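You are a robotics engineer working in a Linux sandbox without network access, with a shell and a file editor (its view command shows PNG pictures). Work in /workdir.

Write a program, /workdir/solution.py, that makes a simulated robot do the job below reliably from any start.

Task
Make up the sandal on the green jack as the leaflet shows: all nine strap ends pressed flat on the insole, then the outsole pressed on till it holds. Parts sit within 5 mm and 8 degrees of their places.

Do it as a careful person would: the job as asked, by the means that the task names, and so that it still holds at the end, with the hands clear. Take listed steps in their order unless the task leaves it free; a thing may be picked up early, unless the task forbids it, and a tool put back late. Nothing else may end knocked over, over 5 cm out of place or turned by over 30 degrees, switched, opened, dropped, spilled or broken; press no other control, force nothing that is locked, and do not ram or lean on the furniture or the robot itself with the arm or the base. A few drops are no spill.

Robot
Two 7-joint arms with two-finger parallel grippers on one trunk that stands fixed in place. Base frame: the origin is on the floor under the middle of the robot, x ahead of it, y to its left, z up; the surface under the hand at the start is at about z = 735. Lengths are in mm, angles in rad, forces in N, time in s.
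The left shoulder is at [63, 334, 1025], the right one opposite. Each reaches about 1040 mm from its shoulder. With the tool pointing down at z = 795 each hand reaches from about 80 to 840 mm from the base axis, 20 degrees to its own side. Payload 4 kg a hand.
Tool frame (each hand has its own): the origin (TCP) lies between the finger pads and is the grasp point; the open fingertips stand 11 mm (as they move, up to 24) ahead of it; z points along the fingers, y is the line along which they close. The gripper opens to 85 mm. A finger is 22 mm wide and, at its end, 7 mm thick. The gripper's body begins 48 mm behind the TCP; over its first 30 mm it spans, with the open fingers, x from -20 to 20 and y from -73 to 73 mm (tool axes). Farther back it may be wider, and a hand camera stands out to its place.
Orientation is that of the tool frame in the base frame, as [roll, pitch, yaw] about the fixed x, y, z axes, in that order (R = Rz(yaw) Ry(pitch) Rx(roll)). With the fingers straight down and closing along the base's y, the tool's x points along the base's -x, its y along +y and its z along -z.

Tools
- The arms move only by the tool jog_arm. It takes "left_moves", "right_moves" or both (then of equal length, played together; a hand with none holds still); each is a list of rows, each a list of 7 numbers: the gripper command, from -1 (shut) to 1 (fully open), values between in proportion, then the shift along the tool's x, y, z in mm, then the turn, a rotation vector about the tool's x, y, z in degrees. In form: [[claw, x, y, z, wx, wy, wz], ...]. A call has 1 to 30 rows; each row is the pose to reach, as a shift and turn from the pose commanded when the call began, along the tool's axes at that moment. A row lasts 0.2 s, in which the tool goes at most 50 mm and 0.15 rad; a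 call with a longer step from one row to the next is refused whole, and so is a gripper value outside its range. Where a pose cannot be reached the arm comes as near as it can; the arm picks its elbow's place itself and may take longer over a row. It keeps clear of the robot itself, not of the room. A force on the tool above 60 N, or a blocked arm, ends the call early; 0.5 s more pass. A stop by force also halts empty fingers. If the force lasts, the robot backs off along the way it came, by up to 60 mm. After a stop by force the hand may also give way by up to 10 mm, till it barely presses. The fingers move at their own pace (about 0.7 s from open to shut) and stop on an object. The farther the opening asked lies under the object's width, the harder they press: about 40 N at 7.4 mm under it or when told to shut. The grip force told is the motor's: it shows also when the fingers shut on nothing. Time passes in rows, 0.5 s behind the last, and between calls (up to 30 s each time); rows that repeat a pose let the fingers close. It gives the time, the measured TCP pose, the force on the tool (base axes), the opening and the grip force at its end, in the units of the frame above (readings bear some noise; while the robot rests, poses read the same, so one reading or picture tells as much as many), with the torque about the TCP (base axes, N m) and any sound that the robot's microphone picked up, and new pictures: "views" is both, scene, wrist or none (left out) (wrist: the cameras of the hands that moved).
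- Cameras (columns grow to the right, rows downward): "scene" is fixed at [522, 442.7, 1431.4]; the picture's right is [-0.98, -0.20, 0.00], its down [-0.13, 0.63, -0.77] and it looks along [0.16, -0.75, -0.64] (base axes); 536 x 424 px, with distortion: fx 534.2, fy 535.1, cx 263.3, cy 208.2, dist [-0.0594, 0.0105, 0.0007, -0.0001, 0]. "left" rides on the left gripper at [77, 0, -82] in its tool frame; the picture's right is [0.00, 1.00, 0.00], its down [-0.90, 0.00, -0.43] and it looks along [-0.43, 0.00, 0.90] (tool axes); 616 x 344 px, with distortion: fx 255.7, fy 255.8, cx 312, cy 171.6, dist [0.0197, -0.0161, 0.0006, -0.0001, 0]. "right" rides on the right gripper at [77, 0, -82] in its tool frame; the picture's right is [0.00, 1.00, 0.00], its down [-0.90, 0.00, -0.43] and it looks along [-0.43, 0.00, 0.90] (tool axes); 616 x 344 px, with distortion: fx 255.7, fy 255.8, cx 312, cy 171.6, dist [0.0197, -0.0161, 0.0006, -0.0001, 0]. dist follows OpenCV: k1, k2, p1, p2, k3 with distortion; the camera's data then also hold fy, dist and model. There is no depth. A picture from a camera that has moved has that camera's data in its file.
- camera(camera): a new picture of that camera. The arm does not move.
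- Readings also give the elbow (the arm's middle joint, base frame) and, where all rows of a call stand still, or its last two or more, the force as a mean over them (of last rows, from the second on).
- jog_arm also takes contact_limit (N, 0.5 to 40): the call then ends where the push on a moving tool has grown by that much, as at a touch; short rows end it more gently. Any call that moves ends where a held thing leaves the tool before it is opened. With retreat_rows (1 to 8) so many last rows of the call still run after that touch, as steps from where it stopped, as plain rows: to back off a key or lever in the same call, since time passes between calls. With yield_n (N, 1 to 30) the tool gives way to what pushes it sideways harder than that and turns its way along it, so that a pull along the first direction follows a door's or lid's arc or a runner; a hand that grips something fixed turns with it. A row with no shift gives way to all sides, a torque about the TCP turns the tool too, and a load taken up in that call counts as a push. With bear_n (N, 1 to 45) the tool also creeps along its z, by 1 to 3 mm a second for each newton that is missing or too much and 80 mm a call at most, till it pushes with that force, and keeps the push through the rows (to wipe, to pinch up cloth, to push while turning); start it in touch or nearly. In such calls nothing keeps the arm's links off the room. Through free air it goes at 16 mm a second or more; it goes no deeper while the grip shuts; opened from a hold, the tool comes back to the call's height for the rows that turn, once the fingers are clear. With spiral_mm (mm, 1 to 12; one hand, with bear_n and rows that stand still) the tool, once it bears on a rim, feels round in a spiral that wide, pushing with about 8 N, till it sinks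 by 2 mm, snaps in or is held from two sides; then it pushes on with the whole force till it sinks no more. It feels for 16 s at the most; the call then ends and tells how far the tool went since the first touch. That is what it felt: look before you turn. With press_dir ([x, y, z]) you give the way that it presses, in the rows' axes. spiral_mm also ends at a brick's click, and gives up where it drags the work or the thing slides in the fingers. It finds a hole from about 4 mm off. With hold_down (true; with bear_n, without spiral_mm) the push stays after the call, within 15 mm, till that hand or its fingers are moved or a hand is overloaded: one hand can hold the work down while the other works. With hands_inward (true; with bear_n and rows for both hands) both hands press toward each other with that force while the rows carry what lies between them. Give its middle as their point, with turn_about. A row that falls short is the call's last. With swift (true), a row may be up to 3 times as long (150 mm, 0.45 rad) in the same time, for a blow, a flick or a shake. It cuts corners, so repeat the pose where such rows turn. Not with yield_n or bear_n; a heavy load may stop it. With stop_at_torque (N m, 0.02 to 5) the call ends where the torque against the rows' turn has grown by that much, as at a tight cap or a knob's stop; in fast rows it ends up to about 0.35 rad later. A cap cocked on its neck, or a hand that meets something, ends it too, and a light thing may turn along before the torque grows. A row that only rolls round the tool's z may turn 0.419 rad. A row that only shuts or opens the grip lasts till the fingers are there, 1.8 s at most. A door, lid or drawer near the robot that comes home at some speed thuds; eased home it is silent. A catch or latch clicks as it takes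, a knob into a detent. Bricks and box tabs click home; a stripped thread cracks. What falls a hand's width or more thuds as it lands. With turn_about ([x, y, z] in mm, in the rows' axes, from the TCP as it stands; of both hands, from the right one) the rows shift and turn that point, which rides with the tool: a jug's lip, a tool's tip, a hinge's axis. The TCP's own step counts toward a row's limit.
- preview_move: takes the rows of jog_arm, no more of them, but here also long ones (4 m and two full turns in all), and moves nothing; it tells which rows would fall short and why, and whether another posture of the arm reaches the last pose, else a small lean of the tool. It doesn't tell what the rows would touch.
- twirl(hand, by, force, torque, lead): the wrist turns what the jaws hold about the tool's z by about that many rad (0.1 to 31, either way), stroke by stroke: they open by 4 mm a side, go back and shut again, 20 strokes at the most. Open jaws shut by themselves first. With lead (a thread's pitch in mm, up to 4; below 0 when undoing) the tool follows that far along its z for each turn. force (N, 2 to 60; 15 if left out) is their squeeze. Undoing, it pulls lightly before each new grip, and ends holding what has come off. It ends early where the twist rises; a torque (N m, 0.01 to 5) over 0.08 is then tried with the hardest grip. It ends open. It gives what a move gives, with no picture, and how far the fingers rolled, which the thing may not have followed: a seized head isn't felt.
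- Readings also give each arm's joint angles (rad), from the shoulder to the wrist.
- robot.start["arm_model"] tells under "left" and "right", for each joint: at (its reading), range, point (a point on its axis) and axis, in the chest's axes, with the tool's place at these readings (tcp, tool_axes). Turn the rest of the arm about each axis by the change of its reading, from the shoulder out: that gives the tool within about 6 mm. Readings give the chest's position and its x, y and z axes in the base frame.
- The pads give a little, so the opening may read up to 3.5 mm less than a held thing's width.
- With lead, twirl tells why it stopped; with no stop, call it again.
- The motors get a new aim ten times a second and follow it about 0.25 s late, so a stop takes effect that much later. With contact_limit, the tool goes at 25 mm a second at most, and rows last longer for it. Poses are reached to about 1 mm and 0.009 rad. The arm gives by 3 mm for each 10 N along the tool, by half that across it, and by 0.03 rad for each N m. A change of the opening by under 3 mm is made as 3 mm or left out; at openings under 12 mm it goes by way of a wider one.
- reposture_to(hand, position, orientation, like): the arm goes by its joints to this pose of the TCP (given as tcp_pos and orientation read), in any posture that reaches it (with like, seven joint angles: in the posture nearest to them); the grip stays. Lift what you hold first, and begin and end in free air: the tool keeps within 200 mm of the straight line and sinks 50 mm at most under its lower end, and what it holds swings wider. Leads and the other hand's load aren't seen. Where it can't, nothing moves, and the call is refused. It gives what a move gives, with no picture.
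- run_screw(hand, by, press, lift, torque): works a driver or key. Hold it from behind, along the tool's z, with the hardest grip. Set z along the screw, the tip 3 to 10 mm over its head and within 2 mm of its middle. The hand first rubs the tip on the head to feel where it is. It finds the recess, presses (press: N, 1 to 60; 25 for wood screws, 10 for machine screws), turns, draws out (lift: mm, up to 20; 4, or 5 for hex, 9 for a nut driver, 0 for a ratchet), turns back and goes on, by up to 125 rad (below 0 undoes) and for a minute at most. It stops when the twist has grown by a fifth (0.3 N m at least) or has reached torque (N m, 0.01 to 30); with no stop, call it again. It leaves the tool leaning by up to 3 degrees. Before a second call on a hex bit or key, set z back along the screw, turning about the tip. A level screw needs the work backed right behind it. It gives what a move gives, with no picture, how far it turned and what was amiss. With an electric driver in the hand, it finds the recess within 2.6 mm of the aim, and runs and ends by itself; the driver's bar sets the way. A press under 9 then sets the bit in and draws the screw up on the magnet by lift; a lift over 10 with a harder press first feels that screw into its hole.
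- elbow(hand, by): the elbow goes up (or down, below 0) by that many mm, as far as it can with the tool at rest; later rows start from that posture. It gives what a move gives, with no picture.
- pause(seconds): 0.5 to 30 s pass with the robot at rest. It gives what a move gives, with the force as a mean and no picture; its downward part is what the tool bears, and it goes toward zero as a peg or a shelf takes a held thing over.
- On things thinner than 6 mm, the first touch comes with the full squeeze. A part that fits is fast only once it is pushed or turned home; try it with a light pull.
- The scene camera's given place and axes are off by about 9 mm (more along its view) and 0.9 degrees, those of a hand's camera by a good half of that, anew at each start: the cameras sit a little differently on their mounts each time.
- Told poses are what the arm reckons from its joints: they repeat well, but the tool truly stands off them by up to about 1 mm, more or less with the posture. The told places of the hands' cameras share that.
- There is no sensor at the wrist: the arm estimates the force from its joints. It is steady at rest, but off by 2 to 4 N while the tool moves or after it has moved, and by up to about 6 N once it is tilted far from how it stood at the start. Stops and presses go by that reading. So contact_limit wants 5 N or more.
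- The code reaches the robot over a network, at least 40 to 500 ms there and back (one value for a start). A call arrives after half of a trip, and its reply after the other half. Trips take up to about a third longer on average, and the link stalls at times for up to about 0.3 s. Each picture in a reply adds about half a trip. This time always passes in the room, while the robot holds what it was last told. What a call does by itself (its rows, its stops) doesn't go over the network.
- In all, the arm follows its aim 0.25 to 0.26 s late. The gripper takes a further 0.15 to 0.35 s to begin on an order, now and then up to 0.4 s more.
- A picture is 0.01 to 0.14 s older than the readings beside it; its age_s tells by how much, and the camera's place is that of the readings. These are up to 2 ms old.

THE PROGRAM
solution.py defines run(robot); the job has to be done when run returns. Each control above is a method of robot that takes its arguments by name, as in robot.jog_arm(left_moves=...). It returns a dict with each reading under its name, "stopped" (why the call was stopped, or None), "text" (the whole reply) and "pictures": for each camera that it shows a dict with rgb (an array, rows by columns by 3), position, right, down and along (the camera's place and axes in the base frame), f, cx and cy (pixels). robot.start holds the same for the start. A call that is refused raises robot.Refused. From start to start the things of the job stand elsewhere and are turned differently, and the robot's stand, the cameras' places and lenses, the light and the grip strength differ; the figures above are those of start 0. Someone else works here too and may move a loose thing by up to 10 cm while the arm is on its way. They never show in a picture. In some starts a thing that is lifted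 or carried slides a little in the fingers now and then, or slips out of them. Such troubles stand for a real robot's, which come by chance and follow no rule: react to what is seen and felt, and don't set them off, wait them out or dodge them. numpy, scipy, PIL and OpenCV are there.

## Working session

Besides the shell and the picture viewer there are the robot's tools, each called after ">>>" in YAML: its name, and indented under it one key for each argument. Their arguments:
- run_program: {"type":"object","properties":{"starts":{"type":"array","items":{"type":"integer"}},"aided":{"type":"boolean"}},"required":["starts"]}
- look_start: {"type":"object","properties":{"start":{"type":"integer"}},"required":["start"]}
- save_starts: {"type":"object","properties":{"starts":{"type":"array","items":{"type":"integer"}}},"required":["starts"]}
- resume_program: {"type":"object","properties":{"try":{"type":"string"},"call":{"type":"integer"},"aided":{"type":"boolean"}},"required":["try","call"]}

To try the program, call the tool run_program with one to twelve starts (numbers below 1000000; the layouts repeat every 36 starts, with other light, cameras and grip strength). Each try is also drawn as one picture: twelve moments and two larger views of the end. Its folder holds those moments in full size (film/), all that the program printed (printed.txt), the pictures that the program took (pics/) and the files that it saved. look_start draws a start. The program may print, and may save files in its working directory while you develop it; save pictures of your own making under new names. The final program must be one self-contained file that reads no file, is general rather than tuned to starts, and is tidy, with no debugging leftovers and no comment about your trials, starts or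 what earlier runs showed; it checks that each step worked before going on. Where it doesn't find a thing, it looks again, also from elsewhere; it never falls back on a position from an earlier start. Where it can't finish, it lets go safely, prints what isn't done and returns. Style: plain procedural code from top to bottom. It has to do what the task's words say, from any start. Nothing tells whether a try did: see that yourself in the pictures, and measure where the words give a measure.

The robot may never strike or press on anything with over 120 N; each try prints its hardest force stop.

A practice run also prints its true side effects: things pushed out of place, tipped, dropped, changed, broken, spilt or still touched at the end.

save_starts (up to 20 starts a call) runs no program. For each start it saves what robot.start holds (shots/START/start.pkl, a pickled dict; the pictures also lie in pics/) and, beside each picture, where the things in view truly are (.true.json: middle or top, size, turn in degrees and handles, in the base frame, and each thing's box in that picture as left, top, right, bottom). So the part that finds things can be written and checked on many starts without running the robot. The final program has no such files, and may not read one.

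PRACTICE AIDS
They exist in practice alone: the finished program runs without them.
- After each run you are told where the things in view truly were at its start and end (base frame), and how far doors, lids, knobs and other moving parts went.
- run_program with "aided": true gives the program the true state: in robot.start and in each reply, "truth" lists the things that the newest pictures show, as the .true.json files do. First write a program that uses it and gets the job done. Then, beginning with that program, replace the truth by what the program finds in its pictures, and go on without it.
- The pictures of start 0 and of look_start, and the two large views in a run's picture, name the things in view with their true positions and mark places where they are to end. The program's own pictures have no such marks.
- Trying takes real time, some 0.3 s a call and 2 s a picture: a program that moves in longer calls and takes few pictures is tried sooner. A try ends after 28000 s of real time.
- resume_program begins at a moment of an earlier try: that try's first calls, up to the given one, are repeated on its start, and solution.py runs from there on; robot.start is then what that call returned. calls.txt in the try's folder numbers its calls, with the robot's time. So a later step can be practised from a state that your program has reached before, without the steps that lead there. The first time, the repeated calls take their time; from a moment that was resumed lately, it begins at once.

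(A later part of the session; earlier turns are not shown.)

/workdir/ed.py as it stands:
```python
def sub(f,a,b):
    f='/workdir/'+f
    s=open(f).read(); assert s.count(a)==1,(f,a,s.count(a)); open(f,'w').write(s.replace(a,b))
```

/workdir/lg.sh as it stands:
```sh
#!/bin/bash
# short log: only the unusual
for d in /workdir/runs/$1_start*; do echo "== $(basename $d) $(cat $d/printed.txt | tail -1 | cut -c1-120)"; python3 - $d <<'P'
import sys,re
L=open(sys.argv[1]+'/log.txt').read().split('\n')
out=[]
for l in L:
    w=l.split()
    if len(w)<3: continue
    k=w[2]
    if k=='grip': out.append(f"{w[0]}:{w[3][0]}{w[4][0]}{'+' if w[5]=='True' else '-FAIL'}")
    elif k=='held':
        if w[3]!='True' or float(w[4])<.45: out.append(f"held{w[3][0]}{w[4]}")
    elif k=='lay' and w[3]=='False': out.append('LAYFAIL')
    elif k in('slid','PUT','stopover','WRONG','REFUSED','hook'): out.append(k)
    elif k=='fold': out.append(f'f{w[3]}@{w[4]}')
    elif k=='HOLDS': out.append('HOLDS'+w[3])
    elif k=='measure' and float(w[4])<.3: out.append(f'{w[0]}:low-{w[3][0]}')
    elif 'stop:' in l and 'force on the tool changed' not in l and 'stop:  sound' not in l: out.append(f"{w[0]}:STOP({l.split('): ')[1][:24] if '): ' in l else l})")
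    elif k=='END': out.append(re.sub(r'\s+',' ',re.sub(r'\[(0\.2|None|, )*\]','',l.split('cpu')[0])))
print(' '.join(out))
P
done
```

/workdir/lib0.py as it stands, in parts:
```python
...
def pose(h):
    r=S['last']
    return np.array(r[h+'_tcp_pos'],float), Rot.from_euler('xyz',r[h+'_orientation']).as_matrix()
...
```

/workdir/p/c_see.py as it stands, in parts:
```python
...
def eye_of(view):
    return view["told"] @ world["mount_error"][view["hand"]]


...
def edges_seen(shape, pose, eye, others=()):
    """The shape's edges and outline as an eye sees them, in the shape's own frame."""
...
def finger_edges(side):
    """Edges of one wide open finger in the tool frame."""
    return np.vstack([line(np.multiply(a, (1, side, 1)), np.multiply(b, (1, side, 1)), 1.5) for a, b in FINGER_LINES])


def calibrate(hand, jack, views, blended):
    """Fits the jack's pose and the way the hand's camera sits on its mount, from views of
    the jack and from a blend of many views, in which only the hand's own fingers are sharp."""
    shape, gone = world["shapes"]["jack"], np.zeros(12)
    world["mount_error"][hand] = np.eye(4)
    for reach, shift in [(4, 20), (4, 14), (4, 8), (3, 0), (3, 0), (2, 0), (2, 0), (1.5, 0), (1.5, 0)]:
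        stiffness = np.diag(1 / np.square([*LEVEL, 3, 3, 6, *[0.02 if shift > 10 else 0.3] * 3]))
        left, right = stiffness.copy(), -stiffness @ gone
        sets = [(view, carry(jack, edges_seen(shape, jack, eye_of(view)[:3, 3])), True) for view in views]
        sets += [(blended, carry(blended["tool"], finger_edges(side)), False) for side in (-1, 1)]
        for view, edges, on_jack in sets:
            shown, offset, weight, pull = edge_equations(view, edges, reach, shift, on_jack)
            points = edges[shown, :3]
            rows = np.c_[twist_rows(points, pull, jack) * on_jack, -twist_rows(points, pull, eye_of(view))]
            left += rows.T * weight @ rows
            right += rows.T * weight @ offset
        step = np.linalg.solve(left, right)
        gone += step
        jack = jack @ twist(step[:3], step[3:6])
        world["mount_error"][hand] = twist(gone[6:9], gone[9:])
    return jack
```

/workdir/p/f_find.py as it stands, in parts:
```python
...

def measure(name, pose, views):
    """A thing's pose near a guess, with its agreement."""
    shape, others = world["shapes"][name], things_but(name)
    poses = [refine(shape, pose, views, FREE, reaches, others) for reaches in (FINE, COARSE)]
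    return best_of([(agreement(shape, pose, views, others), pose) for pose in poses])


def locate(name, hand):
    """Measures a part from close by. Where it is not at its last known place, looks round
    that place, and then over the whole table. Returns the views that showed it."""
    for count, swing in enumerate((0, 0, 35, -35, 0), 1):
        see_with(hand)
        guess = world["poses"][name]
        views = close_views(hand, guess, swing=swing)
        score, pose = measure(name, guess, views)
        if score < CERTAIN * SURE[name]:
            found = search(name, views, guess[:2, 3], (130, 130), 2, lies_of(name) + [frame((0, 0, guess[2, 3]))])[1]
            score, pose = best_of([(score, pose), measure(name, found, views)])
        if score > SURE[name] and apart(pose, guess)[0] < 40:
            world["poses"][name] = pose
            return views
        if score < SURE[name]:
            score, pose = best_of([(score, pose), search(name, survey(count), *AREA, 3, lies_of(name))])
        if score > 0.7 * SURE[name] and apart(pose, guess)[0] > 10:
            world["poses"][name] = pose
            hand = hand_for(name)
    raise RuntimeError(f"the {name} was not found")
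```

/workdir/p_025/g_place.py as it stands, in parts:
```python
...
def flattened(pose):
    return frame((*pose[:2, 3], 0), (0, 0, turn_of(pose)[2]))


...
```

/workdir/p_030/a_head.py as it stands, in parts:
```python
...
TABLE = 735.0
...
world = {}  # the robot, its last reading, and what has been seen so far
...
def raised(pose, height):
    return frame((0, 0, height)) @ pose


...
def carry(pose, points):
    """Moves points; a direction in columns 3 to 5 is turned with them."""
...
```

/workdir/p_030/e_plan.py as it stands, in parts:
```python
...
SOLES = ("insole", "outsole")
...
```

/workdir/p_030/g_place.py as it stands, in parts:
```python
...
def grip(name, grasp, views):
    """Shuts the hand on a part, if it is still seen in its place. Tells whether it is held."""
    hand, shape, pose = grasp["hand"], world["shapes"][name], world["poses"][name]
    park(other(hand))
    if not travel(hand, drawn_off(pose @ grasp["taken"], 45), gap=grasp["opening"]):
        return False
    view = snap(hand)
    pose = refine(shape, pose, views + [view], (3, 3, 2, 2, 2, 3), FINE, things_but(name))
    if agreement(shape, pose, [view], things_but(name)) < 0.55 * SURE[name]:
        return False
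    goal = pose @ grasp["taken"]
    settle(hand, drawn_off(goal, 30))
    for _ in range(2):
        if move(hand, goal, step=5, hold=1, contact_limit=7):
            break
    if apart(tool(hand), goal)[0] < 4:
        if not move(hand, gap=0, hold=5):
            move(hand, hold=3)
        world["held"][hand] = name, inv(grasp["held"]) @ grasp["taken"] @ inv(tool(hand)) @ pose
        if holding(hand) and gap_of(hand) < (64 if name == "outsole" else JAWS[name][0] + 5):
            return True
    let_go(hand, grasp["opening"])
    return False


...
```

```bash
cd /workdir && export OMP_NUM_THREADS=1 OPENBLAS_NUM_THREADS=1; cat > e1.py <<'E'
from ed import sub
sub('p/c_see.py','''        sets = [(view, carry(jack, edges_seen(shape, jack, eye_of(view)[:3, 3])), True) for view in views]
        sets += [(blended, carry(blended["tool"], finger_edges(side)), False) for side in (-1, 1)]
''','''        sets = [(view, carry(jack, edges_seen(shape, jack, eye_of(view)[:3, 3])), True) for view in views]
        sets += [(blended, carry(blended["tool"], finger_edges(side)), False) for side in (-1, 1)] * 3
''')
sub('p/c_see.py','[(4, 20), (4, 14), (4, 8), (3, 0), (3, 0),','[(4, 20), (4, 14), (4, 8), (4, 0), (3, 0), (3, 0),')
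sub('p/f_find.py','''def measure(name, pose, views):''','''def grounded(name, pose):
    """A sole that is seen at the table's own height lies level on it."""
    height = TABLE - world["shapes"][name]["hull"][:, 2].min()
    return raised(flattened(pose), height) if name in SOLES and pose[2, 3] < height + 2 else pose


def measure(name, pose, views):''')
sub('p/f_find.py','''< 40:
            world["poses"][name] = pose
''','''< 40:
            world["poses"][name] = grounded(name, pose)
''')
sub('p/g_place.py','''    goal = pose @ grasp["taken"]
''','''    goal = grounded(name, pose) @ grasp["taken"]
''')
E
python e1.py; python - <<'E'
exec(open("/workdir/rv.py").read())
for n in SOLES: print(n, TABLE - world["shapes"][n]["hull"][:, 2].min())
E
./mk.sh hook.py
```

```text
insole 737.0
outsole 742.125
1499 solution.py
```

>>> run_program:
  starts: [14,32,34,15,16,17,18,19]
  aided: true

```text
start 14: the program ran to its end; ended at 602 s after 295 calls; force stops 0; side effects: none; picture: runs/031_start14/film.png
truly, at the start (base frame, mm): moulded upper middle [602.0, 31.0, 769.0], turned -58.0 degrees; drilled last middle [609.0, -250.0, 786.0], turned 25.0 degrees; cemented insole middle [778.0, -308.0, 749.0], turned -86.0 degrees; filled outsole middle [770.0, -2.0, 742.0], turned -92.0 degrees; eighth strap end middle [562.0, 38.0, 811.0], turned to 125.0 degrees (shut 0.0, open 125.0); seventh strap end middle [581.0, -2.0, 810.0], turned to 125.0 degrees (shut 0.0, open 125.0); ninth strap end middle [617.0, 71.0, 811.0], turned to 125.0 degrees (shut 0.0, open 125.0); sixth strap end middle [598.0, -20.0, 810.0], turned to 125.0 degrees (shut 0.0, open 125.0); first strap end middle [640.0, 43.0, 810.0], turned to 125.0 degrees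 (shut 0.0, open 125.0); peg block middle [589.0, -260.0, 753.0], turned 25.0 degrees; fifth strap end middle [620.0, -31.0, 810.0], turned to 125.0 degrees (shut 0.0, open 125.0); second strap end middle [652.0, 23.0, 810.0], turned to 125.0 degrees (shut 0.0, open 125.0); third strap end middle [661.0, 0.0, 810.0], turned to 125.0 degrees (shut 0.0, open 125.0); fourth strap end middle [650.0, -29.0, 810.0], turned to 125.0 degrees (shut 0.0, open 125.0); left footbed middle [624.0, -454.0, 750.0], turned 3.0 degrees; toe rest middle [612.0, -50.0, 753.0], turned -2.0 degrees
truly, at the end (base frame, mm): moulded upper middle [643.0, -154.0, 819.0], turned 4.0 degrees; drilled last middle [641.0, -152.0, 816.0], turned 3.0 degrees; cemented insole middle [642.0, -152.0, 850.0], turned 4.0 degrees; filled outsole middle [642.0, -152.0, 860.0], turned 5.0 degrees; small punch middle [360.0, 803.0, 765.0], turned -87.0 degrees; small punch middle [404.0, 805.0, 765.0], turned -87.0 degrees; left footbed middle [624.0, -454.0, 750.0], turned 3.0 degrees; medium punch middle [448.0, 808.0, 765.0], turned -87.0 degrees; rib rest middle [624.0, -453.0, 741.0], turned 3.0 degrees; polishing cloth middle [569.0, 283.0, 755.0], its own corners [[540.0, 400.0, 738.0], [567.0, 301.0, 736.0], [667.0, 182.0, 736.0], [521.0, 320.0, 748.0]], 20% lying open; punch rack middle [380.0, 824.0, 746.0], turned -87.0 degrees; wax stick middle [691.0, 492.0, 764.0], turned -87.0 degrees; cream jar middle [687.0, 562.0, 755.0], turned 93.0 degrees
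truly, parts that move: eighth strap end turns from 0 (shut) to 125 (open) degrees: 125 at the start, -0.2 to 125 on the way, 0.2 at the end; seventh strap end turns from 0 (shut) to 125 (open) degrees: 125 at the start, -0.4 to 125 on the way, 0.2 at the end; ninth strap end turns from 0 (shut) to 125 (open) degrees: 125 at the start, -0 to 125 on the way, 0.2 at the end; sixth strap end turns from 0 (shut) to 125 (open) degrees: 125 at the start, -0.5 to 125 on the way, 0.2 at the end; first strap end turns from 0 (shut) to 125 (open) degrees: 125 at the start, -0.6 to 125 on the way, 0.2 at the end; fifth strap end turns from 0 (shut) to 125 (open) degrees: 125 at the start, -0.5 to 125 on the way, 0.2 at the end; second strap end turns from 0 (shut) to 125 (open) degrees: 125 at the start, -0.3 to 125 on the way, 0.2 at the end; third strap end turns from 0 (shut) to 125 (open) degrees: 125 at the start, -0.5 to 125 on the way, 0.2 at the end
The sandal is made up.

start 32: the program ran to its end; ended at 635 s after 321 calls; force stops 0; side effects: none; picture: runs/031_start32/film.png
truly, at the start (base frame, mm): moulded upper middle [646.0, 91.0, 769.0], turned -2.0 degrees; drilled last middle [760.0, -78.0, 786.0], turned 7.0 degrees; cemented insole middle [921.0, -35.0, 749.0], turned -67.0 degrees; filled outsole middle [804.0, 253.0, 742.0], turned -58.0 degrees; ninth strap end middle [621.0, 126.0, 811.0], turned to 125.0 degrees (shut 0.0, open 125.0); first strap end middle [658.0, 129.0, 810.0], turned to 125.0 degrees (shut 0.0, open 125.0); polishing cloth middle [488.0, 412.0, 755.0], its own corners [[409.0, 502.0, 738.0], [478.0, 426.0, 736.0], [621.0, 367.0, 736.0], [428.0, 423.0, 748.0]], 20% lying open; second strap end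 middle [681.0, 129.0, 810.0], turned to 125.0 degrees (shut 0.0, open 125.0); eighth strap end middle [619.0, 61.0, 811.0], turned to 125.0 degrees (shut 0.0, open 125.0); third strap end middle [705.0, 123.0, 810.0], turned to 125.0 degrees (shut 0.0, open 125.0); seventh strap end middle [662.0, 56.0, 810.0], turned to 125.0 degrees (shut 0.0, open 125.0); toe rest middle [663.0, 156.0, 753.0], turned -4.0 degrees; fourth strap end middle [724.0, 99.0, 810.0], turned to 125.0 degrees (shut 0.0, open 125.0); sixth strap end middle [687.0, 60.0, 810.0], turned to 125.0 degrees (shut 0.0, open 125.0)
truly, at the end (base frame, mm): moulded upper middle [754.0, 57.0, 819.0], turned 31.0 degrees; drilled last middle [751.0, 59.0, 816.0], turned 31.0 degrees; filled outsole middle [751.0, 55.0, 860.0], turned 30.0 degrees; polishing cloth middle [488.0, 412.0, 755.0], its own corners [[409.0, 502.0, 738.0], [478.0, 426.0, 736.0], [621.0, 367.0, 736.0], [428.0, 423.0, 748.0]], 20% lying open; wax stick middle [501.0, 654.0, 764.0], turned -59.0 degrees; cream jar middle [465.0, 714.0, 755.0], turned 121.0 degrees; shoe brush middle [414.0, 800.0, 752.0], turned -59.0 degrees
truly, parts that move: ninth strap end turns from 0 (shut) to 125 (open) degrees: 125 at the start, 0.2 to 125 on the way, 0.2 at the end; first strap end turns from 0 (shut) to 125 (open) degrees: 125 at the start, -0.3 to 125 on the way, 0.2 at the end; second strap end turns from 0 (shut) to 125 (open) degrees: 125 at the start, -0.3 to 125 on the way, 0.2 at the end; eighth strap end turns from 0 (shut) to 125 (open) degrees: 125 at the start, -0.4 to 125 on the way, 0.2 at the end; third strap end turns from 0 (shut) to 125 (open) degrees: 125 at the start, -0.3 to 125 on the way, 0.2 at the end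; seventh strap end turns from 0 (shut) to 125 (open) degrees: 125 at the start, -0.3 to 125 on the way, 0.2 at the end; fourth strap end turns from 0 (shut) to 125 (open) degrees: 125 at the start, -0.5 to 125 on the way, 0.2 at the end; sixth strap end turns from 0 (shut) to 125 (open) degrees: 125 at the start, -0.6 to 125 on the way, 0.2 at the end
The sandal is made up.

start 34: the program ran to its end; ended at 1040 s after 590 calls; force stops 0; side effects: none; picture: runs/031_start34/film.png
truly, at the start (base frame, mm): moulded upper middle [648.0, -132.0, 781.0], turned -35.0 degrees; drilled last middle [658.0, -426.0, 786.0], turned -21.0 degrees; cemented insole middle [804.0, -341.0, 749.0], turned -95.0 degrees; filled outsole middle [830.0, -133.0, 742.0], turned -85.0 degrees; eighth strap end middle [608.0, -143.0, 823.0], turned to 125.0 degrees (shut 0.0, open 125.0); ninth strap end middle [645.0, -90.0, 823.0], turned to 125.0 degrees (shut 0.0, open 125.0); first strap end middle [678.0, -107.0, 822.0], turned to 125.0 degrees (shut 0.0, open 125.0); seventh strap end middle [642.0, -171.0, 822.0], turned to 125.0 degrees (shut 0.0, open 125.0); sixth strap end middle [665.0, -181.0, 822.0], turned to 125.0 degrees (shut 0.0, open 125.0); second strap end middle [697.0, -120.0, 822.0], turned to 125.0 degrees (shut 0.0, open 125.0); peg block middle [636.0, -418.0, 753.0], turned -21.0 degrees; fifth strap end middle [689.0, -182.0, 822.0], turned to 125.0 degrees (shut 0.0, open 125.0); left footbed middle [584.0, -531.0, 750.0], turned -9.0 degrees; rib rest middle [584.0, -531.0, 741.0], turned -9.0 degrees; third strap end middle [715.0, -138.0, 822.0], turned to 125.0 degrees (shut 0.0, open 125.0)
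truly, at the end (base frame, mm): moulded upper middle [667.0, -242.0, 820.0], turned -9.0 degrees; drilled last middle [666.0, -239.0, 816.0], turned -9.0 degrees; cemented insole middle [666.0, -240.0, 850.0], turned -8.0 degrees; filled outsole middle [666.0, -240.0, 860.0], turned -8.0 degrees; left footbed middle [584.0, -531.0, 750.0], turned -9.0 degrees; rib rest middle [584.0, -531.0, 741.0], turned -9.0 degrees; left tread sole middle [569.0, -630.0, 742.0], turned -9.0 degrees; peg block middle [636.0, -418.0, 753.0], turned -21.0 degrees
truly, parts that move: eighth strap end turns from 0 (shut) to 125 (open) degrees: 125 at the start, -2 to 125 on the way, 0.2 at the end; ninth strap end turns from 0 (shut) to 125 (open) degrees: 125 at the start, -0.6 to 125 on the way, 0.2 at the end; first strap end turns from 0 (shut) to 125 (open) degrees: 125 at the start, -0.7 to 125 on the way, 0.2 at the end; seventh strap end turns from 0 (shut) to 125 (open) degrees: 125 at the start, -0.3 to 125 on the way, 0.2 at the end; sixth strap end turns from 0 (shut) to 125 (open) degrees: 125 at the start, -1.1 to 125 on the way, 0.2 at the end; second strap end turns from 0 (shut) to 125 (open) degrees: 125 at the start, -0.5 to 125 on the way, 0.2 at the end; fifth strap end turns from 0 (shut) to 125 (open) degrees: 125 at the start, -0.5 to 125 on the way, 0.1 at the end; third strap end turns from 0 (shut) to 125 (open) degrees: 125 at the start, -0.2 to 125 on the way, 0.2 at the end
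The sandal is made up.

start 15: the program ran to its end; ended at 546 s after 303 calls; force stops 0; side effects: none; picture: runs/031_start15/film.png
truly, at the start (base frame, mm): moulded upper middle [608.0, -49.0, 771.0], turned -19.0 degrees; drilled last middle [642.0, -295.0, 786.0], turned 21.0 degrees; cemented insole middle [778.0, -236.0, 749.0], turned -88.0 degrees; filled outsole middle [754.0, 0.0, 742.0], turned -89.0 degrees; ninth strap end middle [611.0, -31.0, 827.0], turned to 125.0 degrees (shut 0.0, open 125.0); first strap end middle [644.0, -37.0, 813.0], turned to 125.0 degrees (shut 0.0, open 125.0); eighth strap end middle [583.0, -86.0, 808.0], turned to 125.0 degrees (shut 0.0, open 125.0); second strap end middle [664.0, -43.0, 803.0], turned to 125.0 degrees (shut 0.0, open 125.0); toe rest middle [600.0, 8.0, 753.0], turned 3.0 degrees; third strap end middle [684.0, -54.0, 792.0], turned to 125.0 degrees (shut 0.0, open 125.0); seventh strap end middle [619.0, -101.0, 788.0], turned to 124.9 degrees (shut 0.0, open 125.0); sixth strap end middle [642.0, -105.0, 780.0], turned to 125.0 degrees (shut 0.0, open 125.0); fourth strap end middle [690.0, -81.0, 777.0], turned to 125.0 degrees (shut 0.0, open 125.0); fifth strap end middle [666.0, -99.0, 776.0], turned to 121.9 degrees (shut 0.0, open 125.0); peg block middle [621.0, -303.0, 753.0], turned 21.0 degrees; polishing cloth middle [560.0, 295.0, 755.0], its own corners [[533.0, 412.0, 738.0], [557.0, 312.0, 736.0], [655.0, 192.0, 736.0], [512.0, 333.0, 748.0]], 20% lying open
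truly, at the end (base frame, mm): moulded upper middle [626.0, -143.0, 819.0], turned 2.0 degrees; drilled last middle [625.0, -141.0, 816.0], turned 3.0 degrees; cemented insole middle [624.0, -142.0, 850.0], turned 3.0 degrees; filled outsole middle [624.0, -142.0, 860.0], turned 4.0 degrees; left footbed middle [603.0, -443.0, 750.0], turned 3.0 degrees; rib rest middle [602.0, -442.0, 741.0], turned 3.0 degrees; left tread sole middle [607.0, -542.0, 742.0], turned 3.0 degrees; polishing cloth middle [560.0, 295.0, 755.0], its own corners [[533.0, 412.0, 738.0], [557.0, 312.0, 736.0], [655.0, 192.0, 736.0], [512.0, 333.0, 748.0]], 20% lying open; punch rack middle [380.0, 839.0, 746.0], turned -87.0 degrees; wax stick middle [685.0, 502.0, 764.0], turned -87.0 degrees
truly, parts that move: ninth strap end turns from 0 (shut) to 125 (open) degrees: 125 at the start, -0.2 to 125 on the way, 0.2 at the end; first strap end turns from 0 (shut) to 125 (open) degrees: 125 at the start, -0.5 to 125 on the way, 0.2 at the end; eighth strap end turns from 0 (shut) to 125 (open) degrees: 125 at the start, -0.7 to 125 on the way, 0.2 at the end; second strap end turns from 0 (shut) to 125 (open) degrees: 125 at the start, -0.4 to 125 on the way, 0.2 at the end; third strap end turns from 0 (shut) to 125 (open) degrees: 125 at the start, -0.4 to 125 on the way, 0.2 at the end; seventh strap end turns from 0 (shut) to 125 (open) degrees: 124.9 at the start, -0.7 to 124.9 on the way, 0.2 at the end; sixth strap end turns from 0 (shut) to 125 (open) degrees: 125 at the start, -0.7 to 128.6 on the way, 0.2 at the end; fourth strap end turns from 0 (shut) to 125 (open) degrees: 125 at the start, -0.4 to 125 on the way, 0.2 at the end
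The sandal is made up.

start 16: the program ran to its end; ended at 642 s after 334 calls; force stops 0; side effects: none; picture: runs/031_start16/film.png
truly, at the start (base frame, mm): moulded upper middle [490.0, 148.0, 763.0], turned -129.0 degrees; drilled last middle [529.0, -234.0, 786.0], turned 31.0 degrees; cemented insole middle [770.0, -109.0, 749.0], turned -71.0 degrees; filled outsole middle [774.0, 69.0, 742.0], turned -80.0 degrees; ninth strap end middle [483.0, 178.0, 814.0], turned to 125.0 degrees (shut 0.0, open 125.0); first strap end middle [462.0, 148.0, 812.0], turned to 125.0 degrees (shut 0.0, open 125.0); second strap end middle [448.0, 130.0, 809.0], turned to 125.0 degrees (shut 0.0, open 125.0); third strap end middle [431.0, 113.0, 801.0], turned to 125.0 degrees (shut 0.0, open 125.0); fourth strap end middle [414.0, 107.0, 776.0], turned to 125.0 degrees (shut 0.0, open 125.0); eighth strap end middle [468.0, 202.0, 756.0], turned to 125.0 degrees (shut 0.0, open 125.0); seventh strap end middle [441.0, 169.0, 745.0], turned to 125.0 degrees (shut 0.0, open 125.0); fifth strap end middle [417.0, 128.0, 754.0], turned to 125.0 degrees (shut 0.0, open 125.0); sixth strap end middle [427.0, 149.0, 745.0], turned to 125.0 degrees (shut 0.0, open 125.0); toe rest middle [611.0, 119.0, 753.0], turned 14.0 degrees; peg block middle [510.0, -246.0, 753.0], turned 31.0 degrees; polishing cloth middle [514.0, 366.0, 755.0], its own corners [[476.0, 480.0, 738.0], [510.0, 383.0, 736.0], [618.0, 272.0, 736.0], [462.0, 399.0, 748.0]], 20% lying open
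truly, at the end (base frame, mm): moulded upper middle [620.0, -65.0, 819.0], turned 9.0 degrees; drilled last middle [617.0, -62.0, 816.0], turned 8.0 degrees; filled outsole middle [617.0, -64.0, 860.0], turned 11.0 degrees; left tread sole middle [637.0, -464.0, 742.0], turned 8.0 degrees; peg block middle [510.0, -246.0, 753.0], turned 31.0 degrees; left footbed middle [623.0, -365.0, 750.0], turned 8.0 degrees; rib rest middle [623.0, -365.0, 741.0], turned 8.0 degrees
truly, parts that move: ninth strap end turns from 0 (shut) to 125 (open) degrees: 125 at the start, -0 to 125 on the way, 0.2 at the end; first strap end turns from 0 (shut) to 125 (open) degrees: 125 at the start, -0.1 to 125 on the way, 0.2 at the end; second strap end turns from 0 (shut) to 125 (open) degrees: 125 at the start, 0 to 125 on the way, 0.2 at the end; third strap end turns from 0 (shut) to 125 (open) degrees: 125 at the start, -0.2 to 125 on the way, 0.2 at the end; fourth strap end turns from 0 (shut) to 125 (open) degrees: 125 at the start, -0.4 to 125 on the way, 0.2 at the end; eighth strap end turns from 0 (shut) to 125 (open) degrees: 125 at the start, -0.1 to 125 on the way, 0.2 at the end; seventh strap end turns from 0 (shut) to 125 (open) degrees: 125 at the start, -0 to 125 on the way, 0.2 at the end; fifth strap end turns from 0 (shut) to 125 (open) degrees: 125 at the start, -0.4 to 125 on the way, 0.2 at the end
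The sandal is made up.

start 17: the program ran to its end; ended at 605 s after 287 calls; force stops 0; side effects: none; picture: runs/031_start17/film.png
truly, at the start (base frame, mm): moulded upper middle [472.0, 57.0, 763.0], turned -119.0 degrees; drilled last middle [678.0, -267.0, 786.0], turned 10.0 degrees; cemented insole middle [799.0, -160.0, 749.0], turned -76.0 degrees; filled outsole middle [756.0, 37.0, 742.0], turned -67.0 degrees; ninth strap end middle [460.0, 86.0, 814.0], turned to 125.0 degrees (shut 0.0, open 125.0); first strap end middle [445.0, 52.0, 812.0], turned to 125.0 degrees (shut 0.0, open 125.0); second strap end middle [434.0, 32.0, 809.0], turned to 125.0 degrees (shut 0.0, open 125.0); third strap end middle [421.0, 12.0, 801.0], turned to 125.0 degrees (shut 0.0, open 125.0); eighth strap end middle [442.0, 106.0, 756.0], turned to 125.0 degrees (shut 0.0, open 125.0); toe rest middle [593.0, 54.0, 753.0], turned 43.0 degrees; fourth strap end middle [404.0, 4.0, 776.0], turned to 125.0 degrees (shut 0.0, open 125.0); seventh strap end middle [421.0, 69.0, 745.0], turned to 125.0 degrees (shut 0.0, open 125.0); fifth strap end middle [404.0, 24.0, 754.0], turned to 125.0 degrees (shut 0.0, open 125.0); sixth strap end middle [410.0, 47.0, 745.0], turned to 125.0 degrees (shut 0.0, open 125.0); polishing cloth middle [532.0, 327.0, 755.0], its own corners [[493.0, 441.0, 738.0], [528.0, 344.0, 736.0], [638.0, 235.0, 736.0], [480.0, 360.0, 748.0]], 20% lying open; peg block middle [655.0, -272.0, 753.0], turned 10.0 degrees
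truly, at the end (base frame, mm): moulded upper middle [644.0, -102.0, 819.0], turned 10.0 degrees; drilled last middle [642.0, -99.0, 816.0], turned 9.0 degrees; cemented insole middle [640.0, -102.0, 850.0], turned 8.0 degrees; filled outsole middle [640.0, -102.0, 860.0], turned 10.0 degrees; polishing cloth middle [532.0, 327.0, 755.0], its own corners [[493.0, 441.0, 738.0], [528.0, 344.0, 736.0], [638.0, 235.0, 736.0], [480.0, 360.0, 748.0]], 20% lying open; medium punch middle [364.0, 839.0, 765.0], turned -81.0 degrees; left footbed middle [652.0, -402.0, 750.0], turned 9.0 degrees; rib rest middle [651.0, -402.0, 741.0], turned 9.0 degrees; left tread sole middle [667.0, -501.0, 742.0], turned 9.0 degrees; punch rack middle [296.0, 849.0, 746.0], turned -81.0 degrees
truly, parts that move: ninth strap end turns from 0 (shut) to 125 (open) degrees: 125 at the start, -0.1 to 125 on the way, 0.2 at the end; first strap end turns from 0 (shut) to 125 (open) degrees: 125 at the start, -0.5 to 125 on the way, 0.2 at the end; second strap end turns from 0 (shut) to 125 (open) degrees: 125 at the start, -0.4 to 125 on the way, 0.2 at the end; third strap end turns from 0 (shut) to 125 (open) degrees: 125 at the start, -0.4 to 125 on the way, 0.2 at the end; eighth strap end turns from 0 (shut) to 125 (open) degrees: 125 at the start, -0.2 to 125 on the way, 0.2 at the end; fourth strap end turns from 0 (shut) to 125 (open) degrees: 125 at the start, -0.4 to 125 on the way, 0.2 at the end; seventh strap end turns from 0 (shut) to 125 (open) degrees: 125 at the start, -0.6 to 125 on the way, 0.2 at the end; fifth strap end turns from 0 (shut) to 125 (open) degrees: 125 at the start, -0.5 to 125 on the way, 0.2 at the end
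The sandal is made up.

start 18: the program ran to its end; ended at 570 s after 299 calls; force stops 0; side effects: none; picture: runs/031_start18/film.png
truly, at the start (base frame, mm): moulded upper middle [546.0, 17.0, 781.0], turned 129.0 degrees; drilled last middle [595.0, -274.0, 786.0], turned 23.0 degrees; cemented insole middle [737.0, -319.0, 749.0], turned -107.0 degrees; filled outsole middle [738.0, -38.0, 742.0], turned -81.0 degrees; fourth strap end middle [490.0, 71.0, 822.0], turned to 125.0 degrees (shut 0.0, open 125.0); fifth strap end middle [520.0, 76.0, 822.0], turned to 125.0 degrees (shut 0.0, open 125.0); third strap end middle [483.0, 41.0, 822.0], turned to 125.0 degrees (shut 0.0, open 125.0); sixth strap end middle [543.0, 69.0, 822.0], turned to 125.0 degrees (shut 0.0, open 125.0); second strap end middle [496.0, 19.0, 822.0], turned to 125.0 degrees (shut 0.0, open 125.0); first strap end middle [510.0, 1.0, 822.0], turned to 125.0 degrees (shut 0.0, open 125.0); seventh strap end middle [562.0, 53.0, 822.0], turned to 125.0 degrees (shut 0.0, open 125.0); ninth strap end middle [537.0, -24.0, 823.0], turned to 125.0 degrees (shut 0.0, open 125.0); eighth strap end middle [587.0, 16.0, 823.0], turned to 125.0 degrees (shut 0.0, open 125.0); peg block middle [574.0, -284.0, 753.0], turned 23.0 degrees; left footbed middle [567.0, -463.0, 750.0], turned -1.0 degrees; rib rest middle [567.0, -463.0, 741.0], turned -1.0 degrees
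truly, at the end (base frame, mm): moulded upper middle [607.0, -166.0, 820.0], turned 0.0 degrees; drilled last middle [605.0, -163.0, 816.0], turned 0.0 degrees; cemented insole middle [605.0, -165.0, 850.0], turned 0.0 degrees; filled outsole middle [605.0, -165.0, 860.0], turned 0.0 degrees; left footbed middle [567.0, -463.0, 750.0], turned -1.0 degrees; rib rest middle [567.0, -463.0, 741.0], turned -1.0 degrees; left tread sole middle [566.0, -563.0, 742.0], turned -1.0 degrees; polishing cloth middle [564.0, 276.0, 755.0], its own corners [[543.0, 394.0, 738.0], [562.0, 293.0, 736.0], [654.0, 168.0, 736.0], [518.0, 316.0, 748.0]], 20% lying open; peg block middle [574.0, -284.0, 753.0], turned 23.0 degrees
truly, parts that move: fourth strap end turns from 0 (shut) to 125 (open) degrees: 125 at the start, -0.4 to 125 on the way, 0.1 at the end; fifth strap end turns from 0 (shut) to 125 (open) degrees: 125 at the start, -0.6 to 125 on the way, 0.1 at the end; third strap end turns from 0 (shut) to 125 (open) degrees: 125 at the start, -0.5 to 125 on the way, 0.2 at the end; sixth strap end turns from 0 (shut) to 125 (open) degrees: 125 at the start, -0.6 to 125 on the way, 0.1 at the end; second strap end turns from 0 (shut) to 125 (open) degrees: 125 at the start, -0.5 to 125 on the way, 0.2 at the end; first strap end turns from 0 (shut) to 125 (open) degrees: 125 at the start, -0.7 to 125 on the way, 0.2 at the end; seventh strap end turns from 0 (shut) to 125 (open) degrees: 125 at the start, -0.5 to 125 on the way, 0.1 at the end; ninth strap end turns from 0 (shut) to 125 (open) degrees: 125 at the start, -0 to 125 on the way, 0.2 at the end
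The sandal is made up.

start 19: the program ran to its end; ended at 564 s after 282 calls; force stops 0; side effects: none; picture: runs/031_start19/film.png
truly, at the start (base frame, mm): moulded upper middle [497.0, -14.0, 770.0], turned -134.0 degrees; drilled last middle [647.0, -273.0, 786.0], turned 37.0 degrees; cemented insole middle [773.0, -184.0, 749.0], turned -87.0 degrees; filled outsole middle [709.0, 69.0, 742.0], turned -89.0 degrees; eighth strap end middle [471.0, 10.0, 816.0], turned to 125.0 degrees (shut 0.0, open 125.0); ninth strap end middle [513.0, -38.0, 822.0], turned to 125.0 degrees (shut 0.0, open 125.0); seventh strap end middle [444.0, -12.0, 788.0], turned to 125.0 degrees (shut 0.0, open 125.0); first strap end middle [497.0, -62.0, 799.0], turned to 125.0 degrees (shut 0.0, open 125.0); sixth strap end middle [434.0, -29.0, 774.0], turned to 125.0 degrees (shut 0.0, open 125.0); second strap end middle [484.0, -75.0, 785.0], turned to 125.0 degrees (shut 0.0, open 125.0); fifth strap end middle [431.0, -51.0, 762.0], turned to 125.0 degrees (shut 0.0, open 125.0); third strap end middle [467.0, -86.0, 770.0], turned to 125.0 degrees (shut 0.0, open 125.0); toe rest middle [562.0, 90.0, 753.0], turned 18.0 degrees; left footbed middle [587.0, -394.0, 750.0], turned 4.0 degrees; fourth strap end middle [441.0, -79.0, 756.0], turned to 125.0 degrees (shut 0.0, open 125.0); rib rest middle [587.0, -394.0, 741.0], turned 4.0 degrees
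truly, at the end (base frame, mm): moulded upper middle [603.0, -94.0, 819.0], turned 5.0 degrees; drilled last middle [601.0, -92.0, 816.0], turned 5.0 degrees; cemented insole middle [600.0, -93.0, 850.0], turned 3.0 degrees; filled outsole middle [600.0, -93.0, 860.0], turned 6.0 degrees; polishing cloth middle [524.0, 342.0, 755.0], its own corners [[494.0, 459.0, 738.0], [521.0, 359.0, 736.0], [623.0, 242.0, 736.0], [475.0, 379.0, 748.0]], 20% lying open; left tread sole middle [594.0, -494.0, 742.0], turned 4.0 degrees; left footbed middle [587.0, -394.0, 750.0], turned 4.0 degrees; rib rest middle [587.0, -394.0, 741.0], turned 4.0 degrees
truly, parts that move: eighth strap end turns from 0 (shut) to 125 (open) degrees: 125 at the start, -0 to 125 on the way, 0.2 at the end; ninth strap end turns from 0 (shut) to 125 (open) degrees: 125 at the start, -0 to 125 on the way, 0.2 at the end; seventh strap end turns from 0 (shut) to 125 (open) degrees: 125 at the start, -0 to 125 on the way, 0.2 at the end; first strap end turns from 0 (shut) to 125 (open) degrees: 125 at the start, -0 to 125 on the way, 0.2 at the end; sixth strap end turns from 0 (shut) to 125 (open) degrees: 125 at the start, -0.3 to 125 on the way, 0.2 at the end; second strap end turns from 0 (shut) to 125 (open) degrees: 125 at the start, 0 to 125 on the way, 0.2 at the end; fifth strap end turns from 0 (shut) to 125 (open) degrees: 125 at the start, -0.4 to 125 on the way, 0.2 at the end; third strap end turns from 0 (shut) to 125 (open) degrees: 125 at the start, -0.2 to 125 on the way, 0.2 at the end
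The sandal is made up.
```

```bash
cd /workdir; ./lg.sh 031
```

```text
== 031_start14 The sandal is made up.
58:ur+ 88:lr+ 121:ir+ 217:ir+ slid 248:ol+ 286:ol+ HOLDSTrue 295 602s END u[ 7.5 -2.6 84.7 0.5] l[ 5.6 -0.4 81.7 -0.5] i[ 6.6 -0.5 115.7 0.5] o[ 6.6 -0.5 125.7 1.5] 
== 031_start15 The sandal is made up.
60:ur+ 91:lr+ 125:ir+ 222:ir+ slid 255:ol+ 294:ol+ HOLDSTrue 303 546s END u[ 7.4 -2. 84.7 -0.6] l[ 6.5 0. 81.7 0.4] i[ 5.4 -0.9 115.7 0.4] o[ 5.4 -0.9 125.7 1.4] 
== 031_start16 The sandal is made up.
stopover stopover 60:il+ 93:ur+ 126:lr+ 158:ir+ 182:ir+ slid 284:ol+ 325:ol+ HOLDSTrue 334 642s END u[ 7.3 -1.8 84.7 1.3] l[ 4.7 1.6 81.7 0.3] i[ 4.4 -0.4 115.7 0.3] o[ 4.4 -0.4 125.7 3.3] 
== 031_start17 The sandal is made up.
stopover 60:ur+ 95:lr+ stopover 126:ir+ 236:ol+ 278:ol+ HOLDSTrue 287 605s END u[ 7.7 -2.6 84.7 1.5] l[ 6.1 0.6 81.7 0.5] i[ 3.7 -2. 115.7 -0.5] o[ 3.7 -2. 125.7 1.5] 
== 031_start18 The sandal is made up.
60:ul+ 92:lr+ 124:ir+ 223:ir+ slid 253:ol+ 290:ol+ HOLDSTrue 299 570s END u[ 7.3 -2.1 85.7 0.5] l[ 5.3 0.9 81.7 0.5] i[ 5.3 -1.1 115.7 0.5] o[ 5.3 -1.1 125.7 0.5] 
== 031_start19 The sandal is made up.
60:ur+ 95:lr+ 127:ir+ 235:ol+ 273:ol+ HOLDSTrue 282 564s END u[ 8.1 -1.8 84.7 1.1] l[ 6.2 0.3 81.7 1.1] i[ 5.2 -0.6 115.7 -0.9] o[ 5.2 -0.6 125.7 2.1] 
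== 031_start32 The sandal is made up.
stopover stopover 63:il+ 95:ul+ 128:lr+ 161:ir+ 274:ol+ 298:STOP(the arm was blocked; the) 312:ol+ HOLDSTrue 321 635s END u[ 8. -2.1 84.7 0.4] l[ 6.4 1.2 81.7 0.4] i[ 4.4 -2.3 115.7 -0.6] o[ 4.4 -2.3 125.7 -0.6] 
== 031_start34 The sandal is made up.
58:ur+ 88:lr+ 121:ir+ 232:ol+ 256:ol+ 297:ol+ HOLDSFalse 326:ol+ HOLDSFalse stopover 348:ol+ 396:or+ 436:or+ HOLDSFalse 463:or+ HOLDSFalse stopover 483:or+ 516:ir+ slid 546:or+ 581:or+ HOLDSTrue 590 1040s END u[ 7.9 -1.4 85.7 -0.1] l[ 6.5 1.4 81.7 -0.1] i[ 6.6 0.4 115.7 0.9] o[ 6.6 0.4 125.7 0.9] 
```

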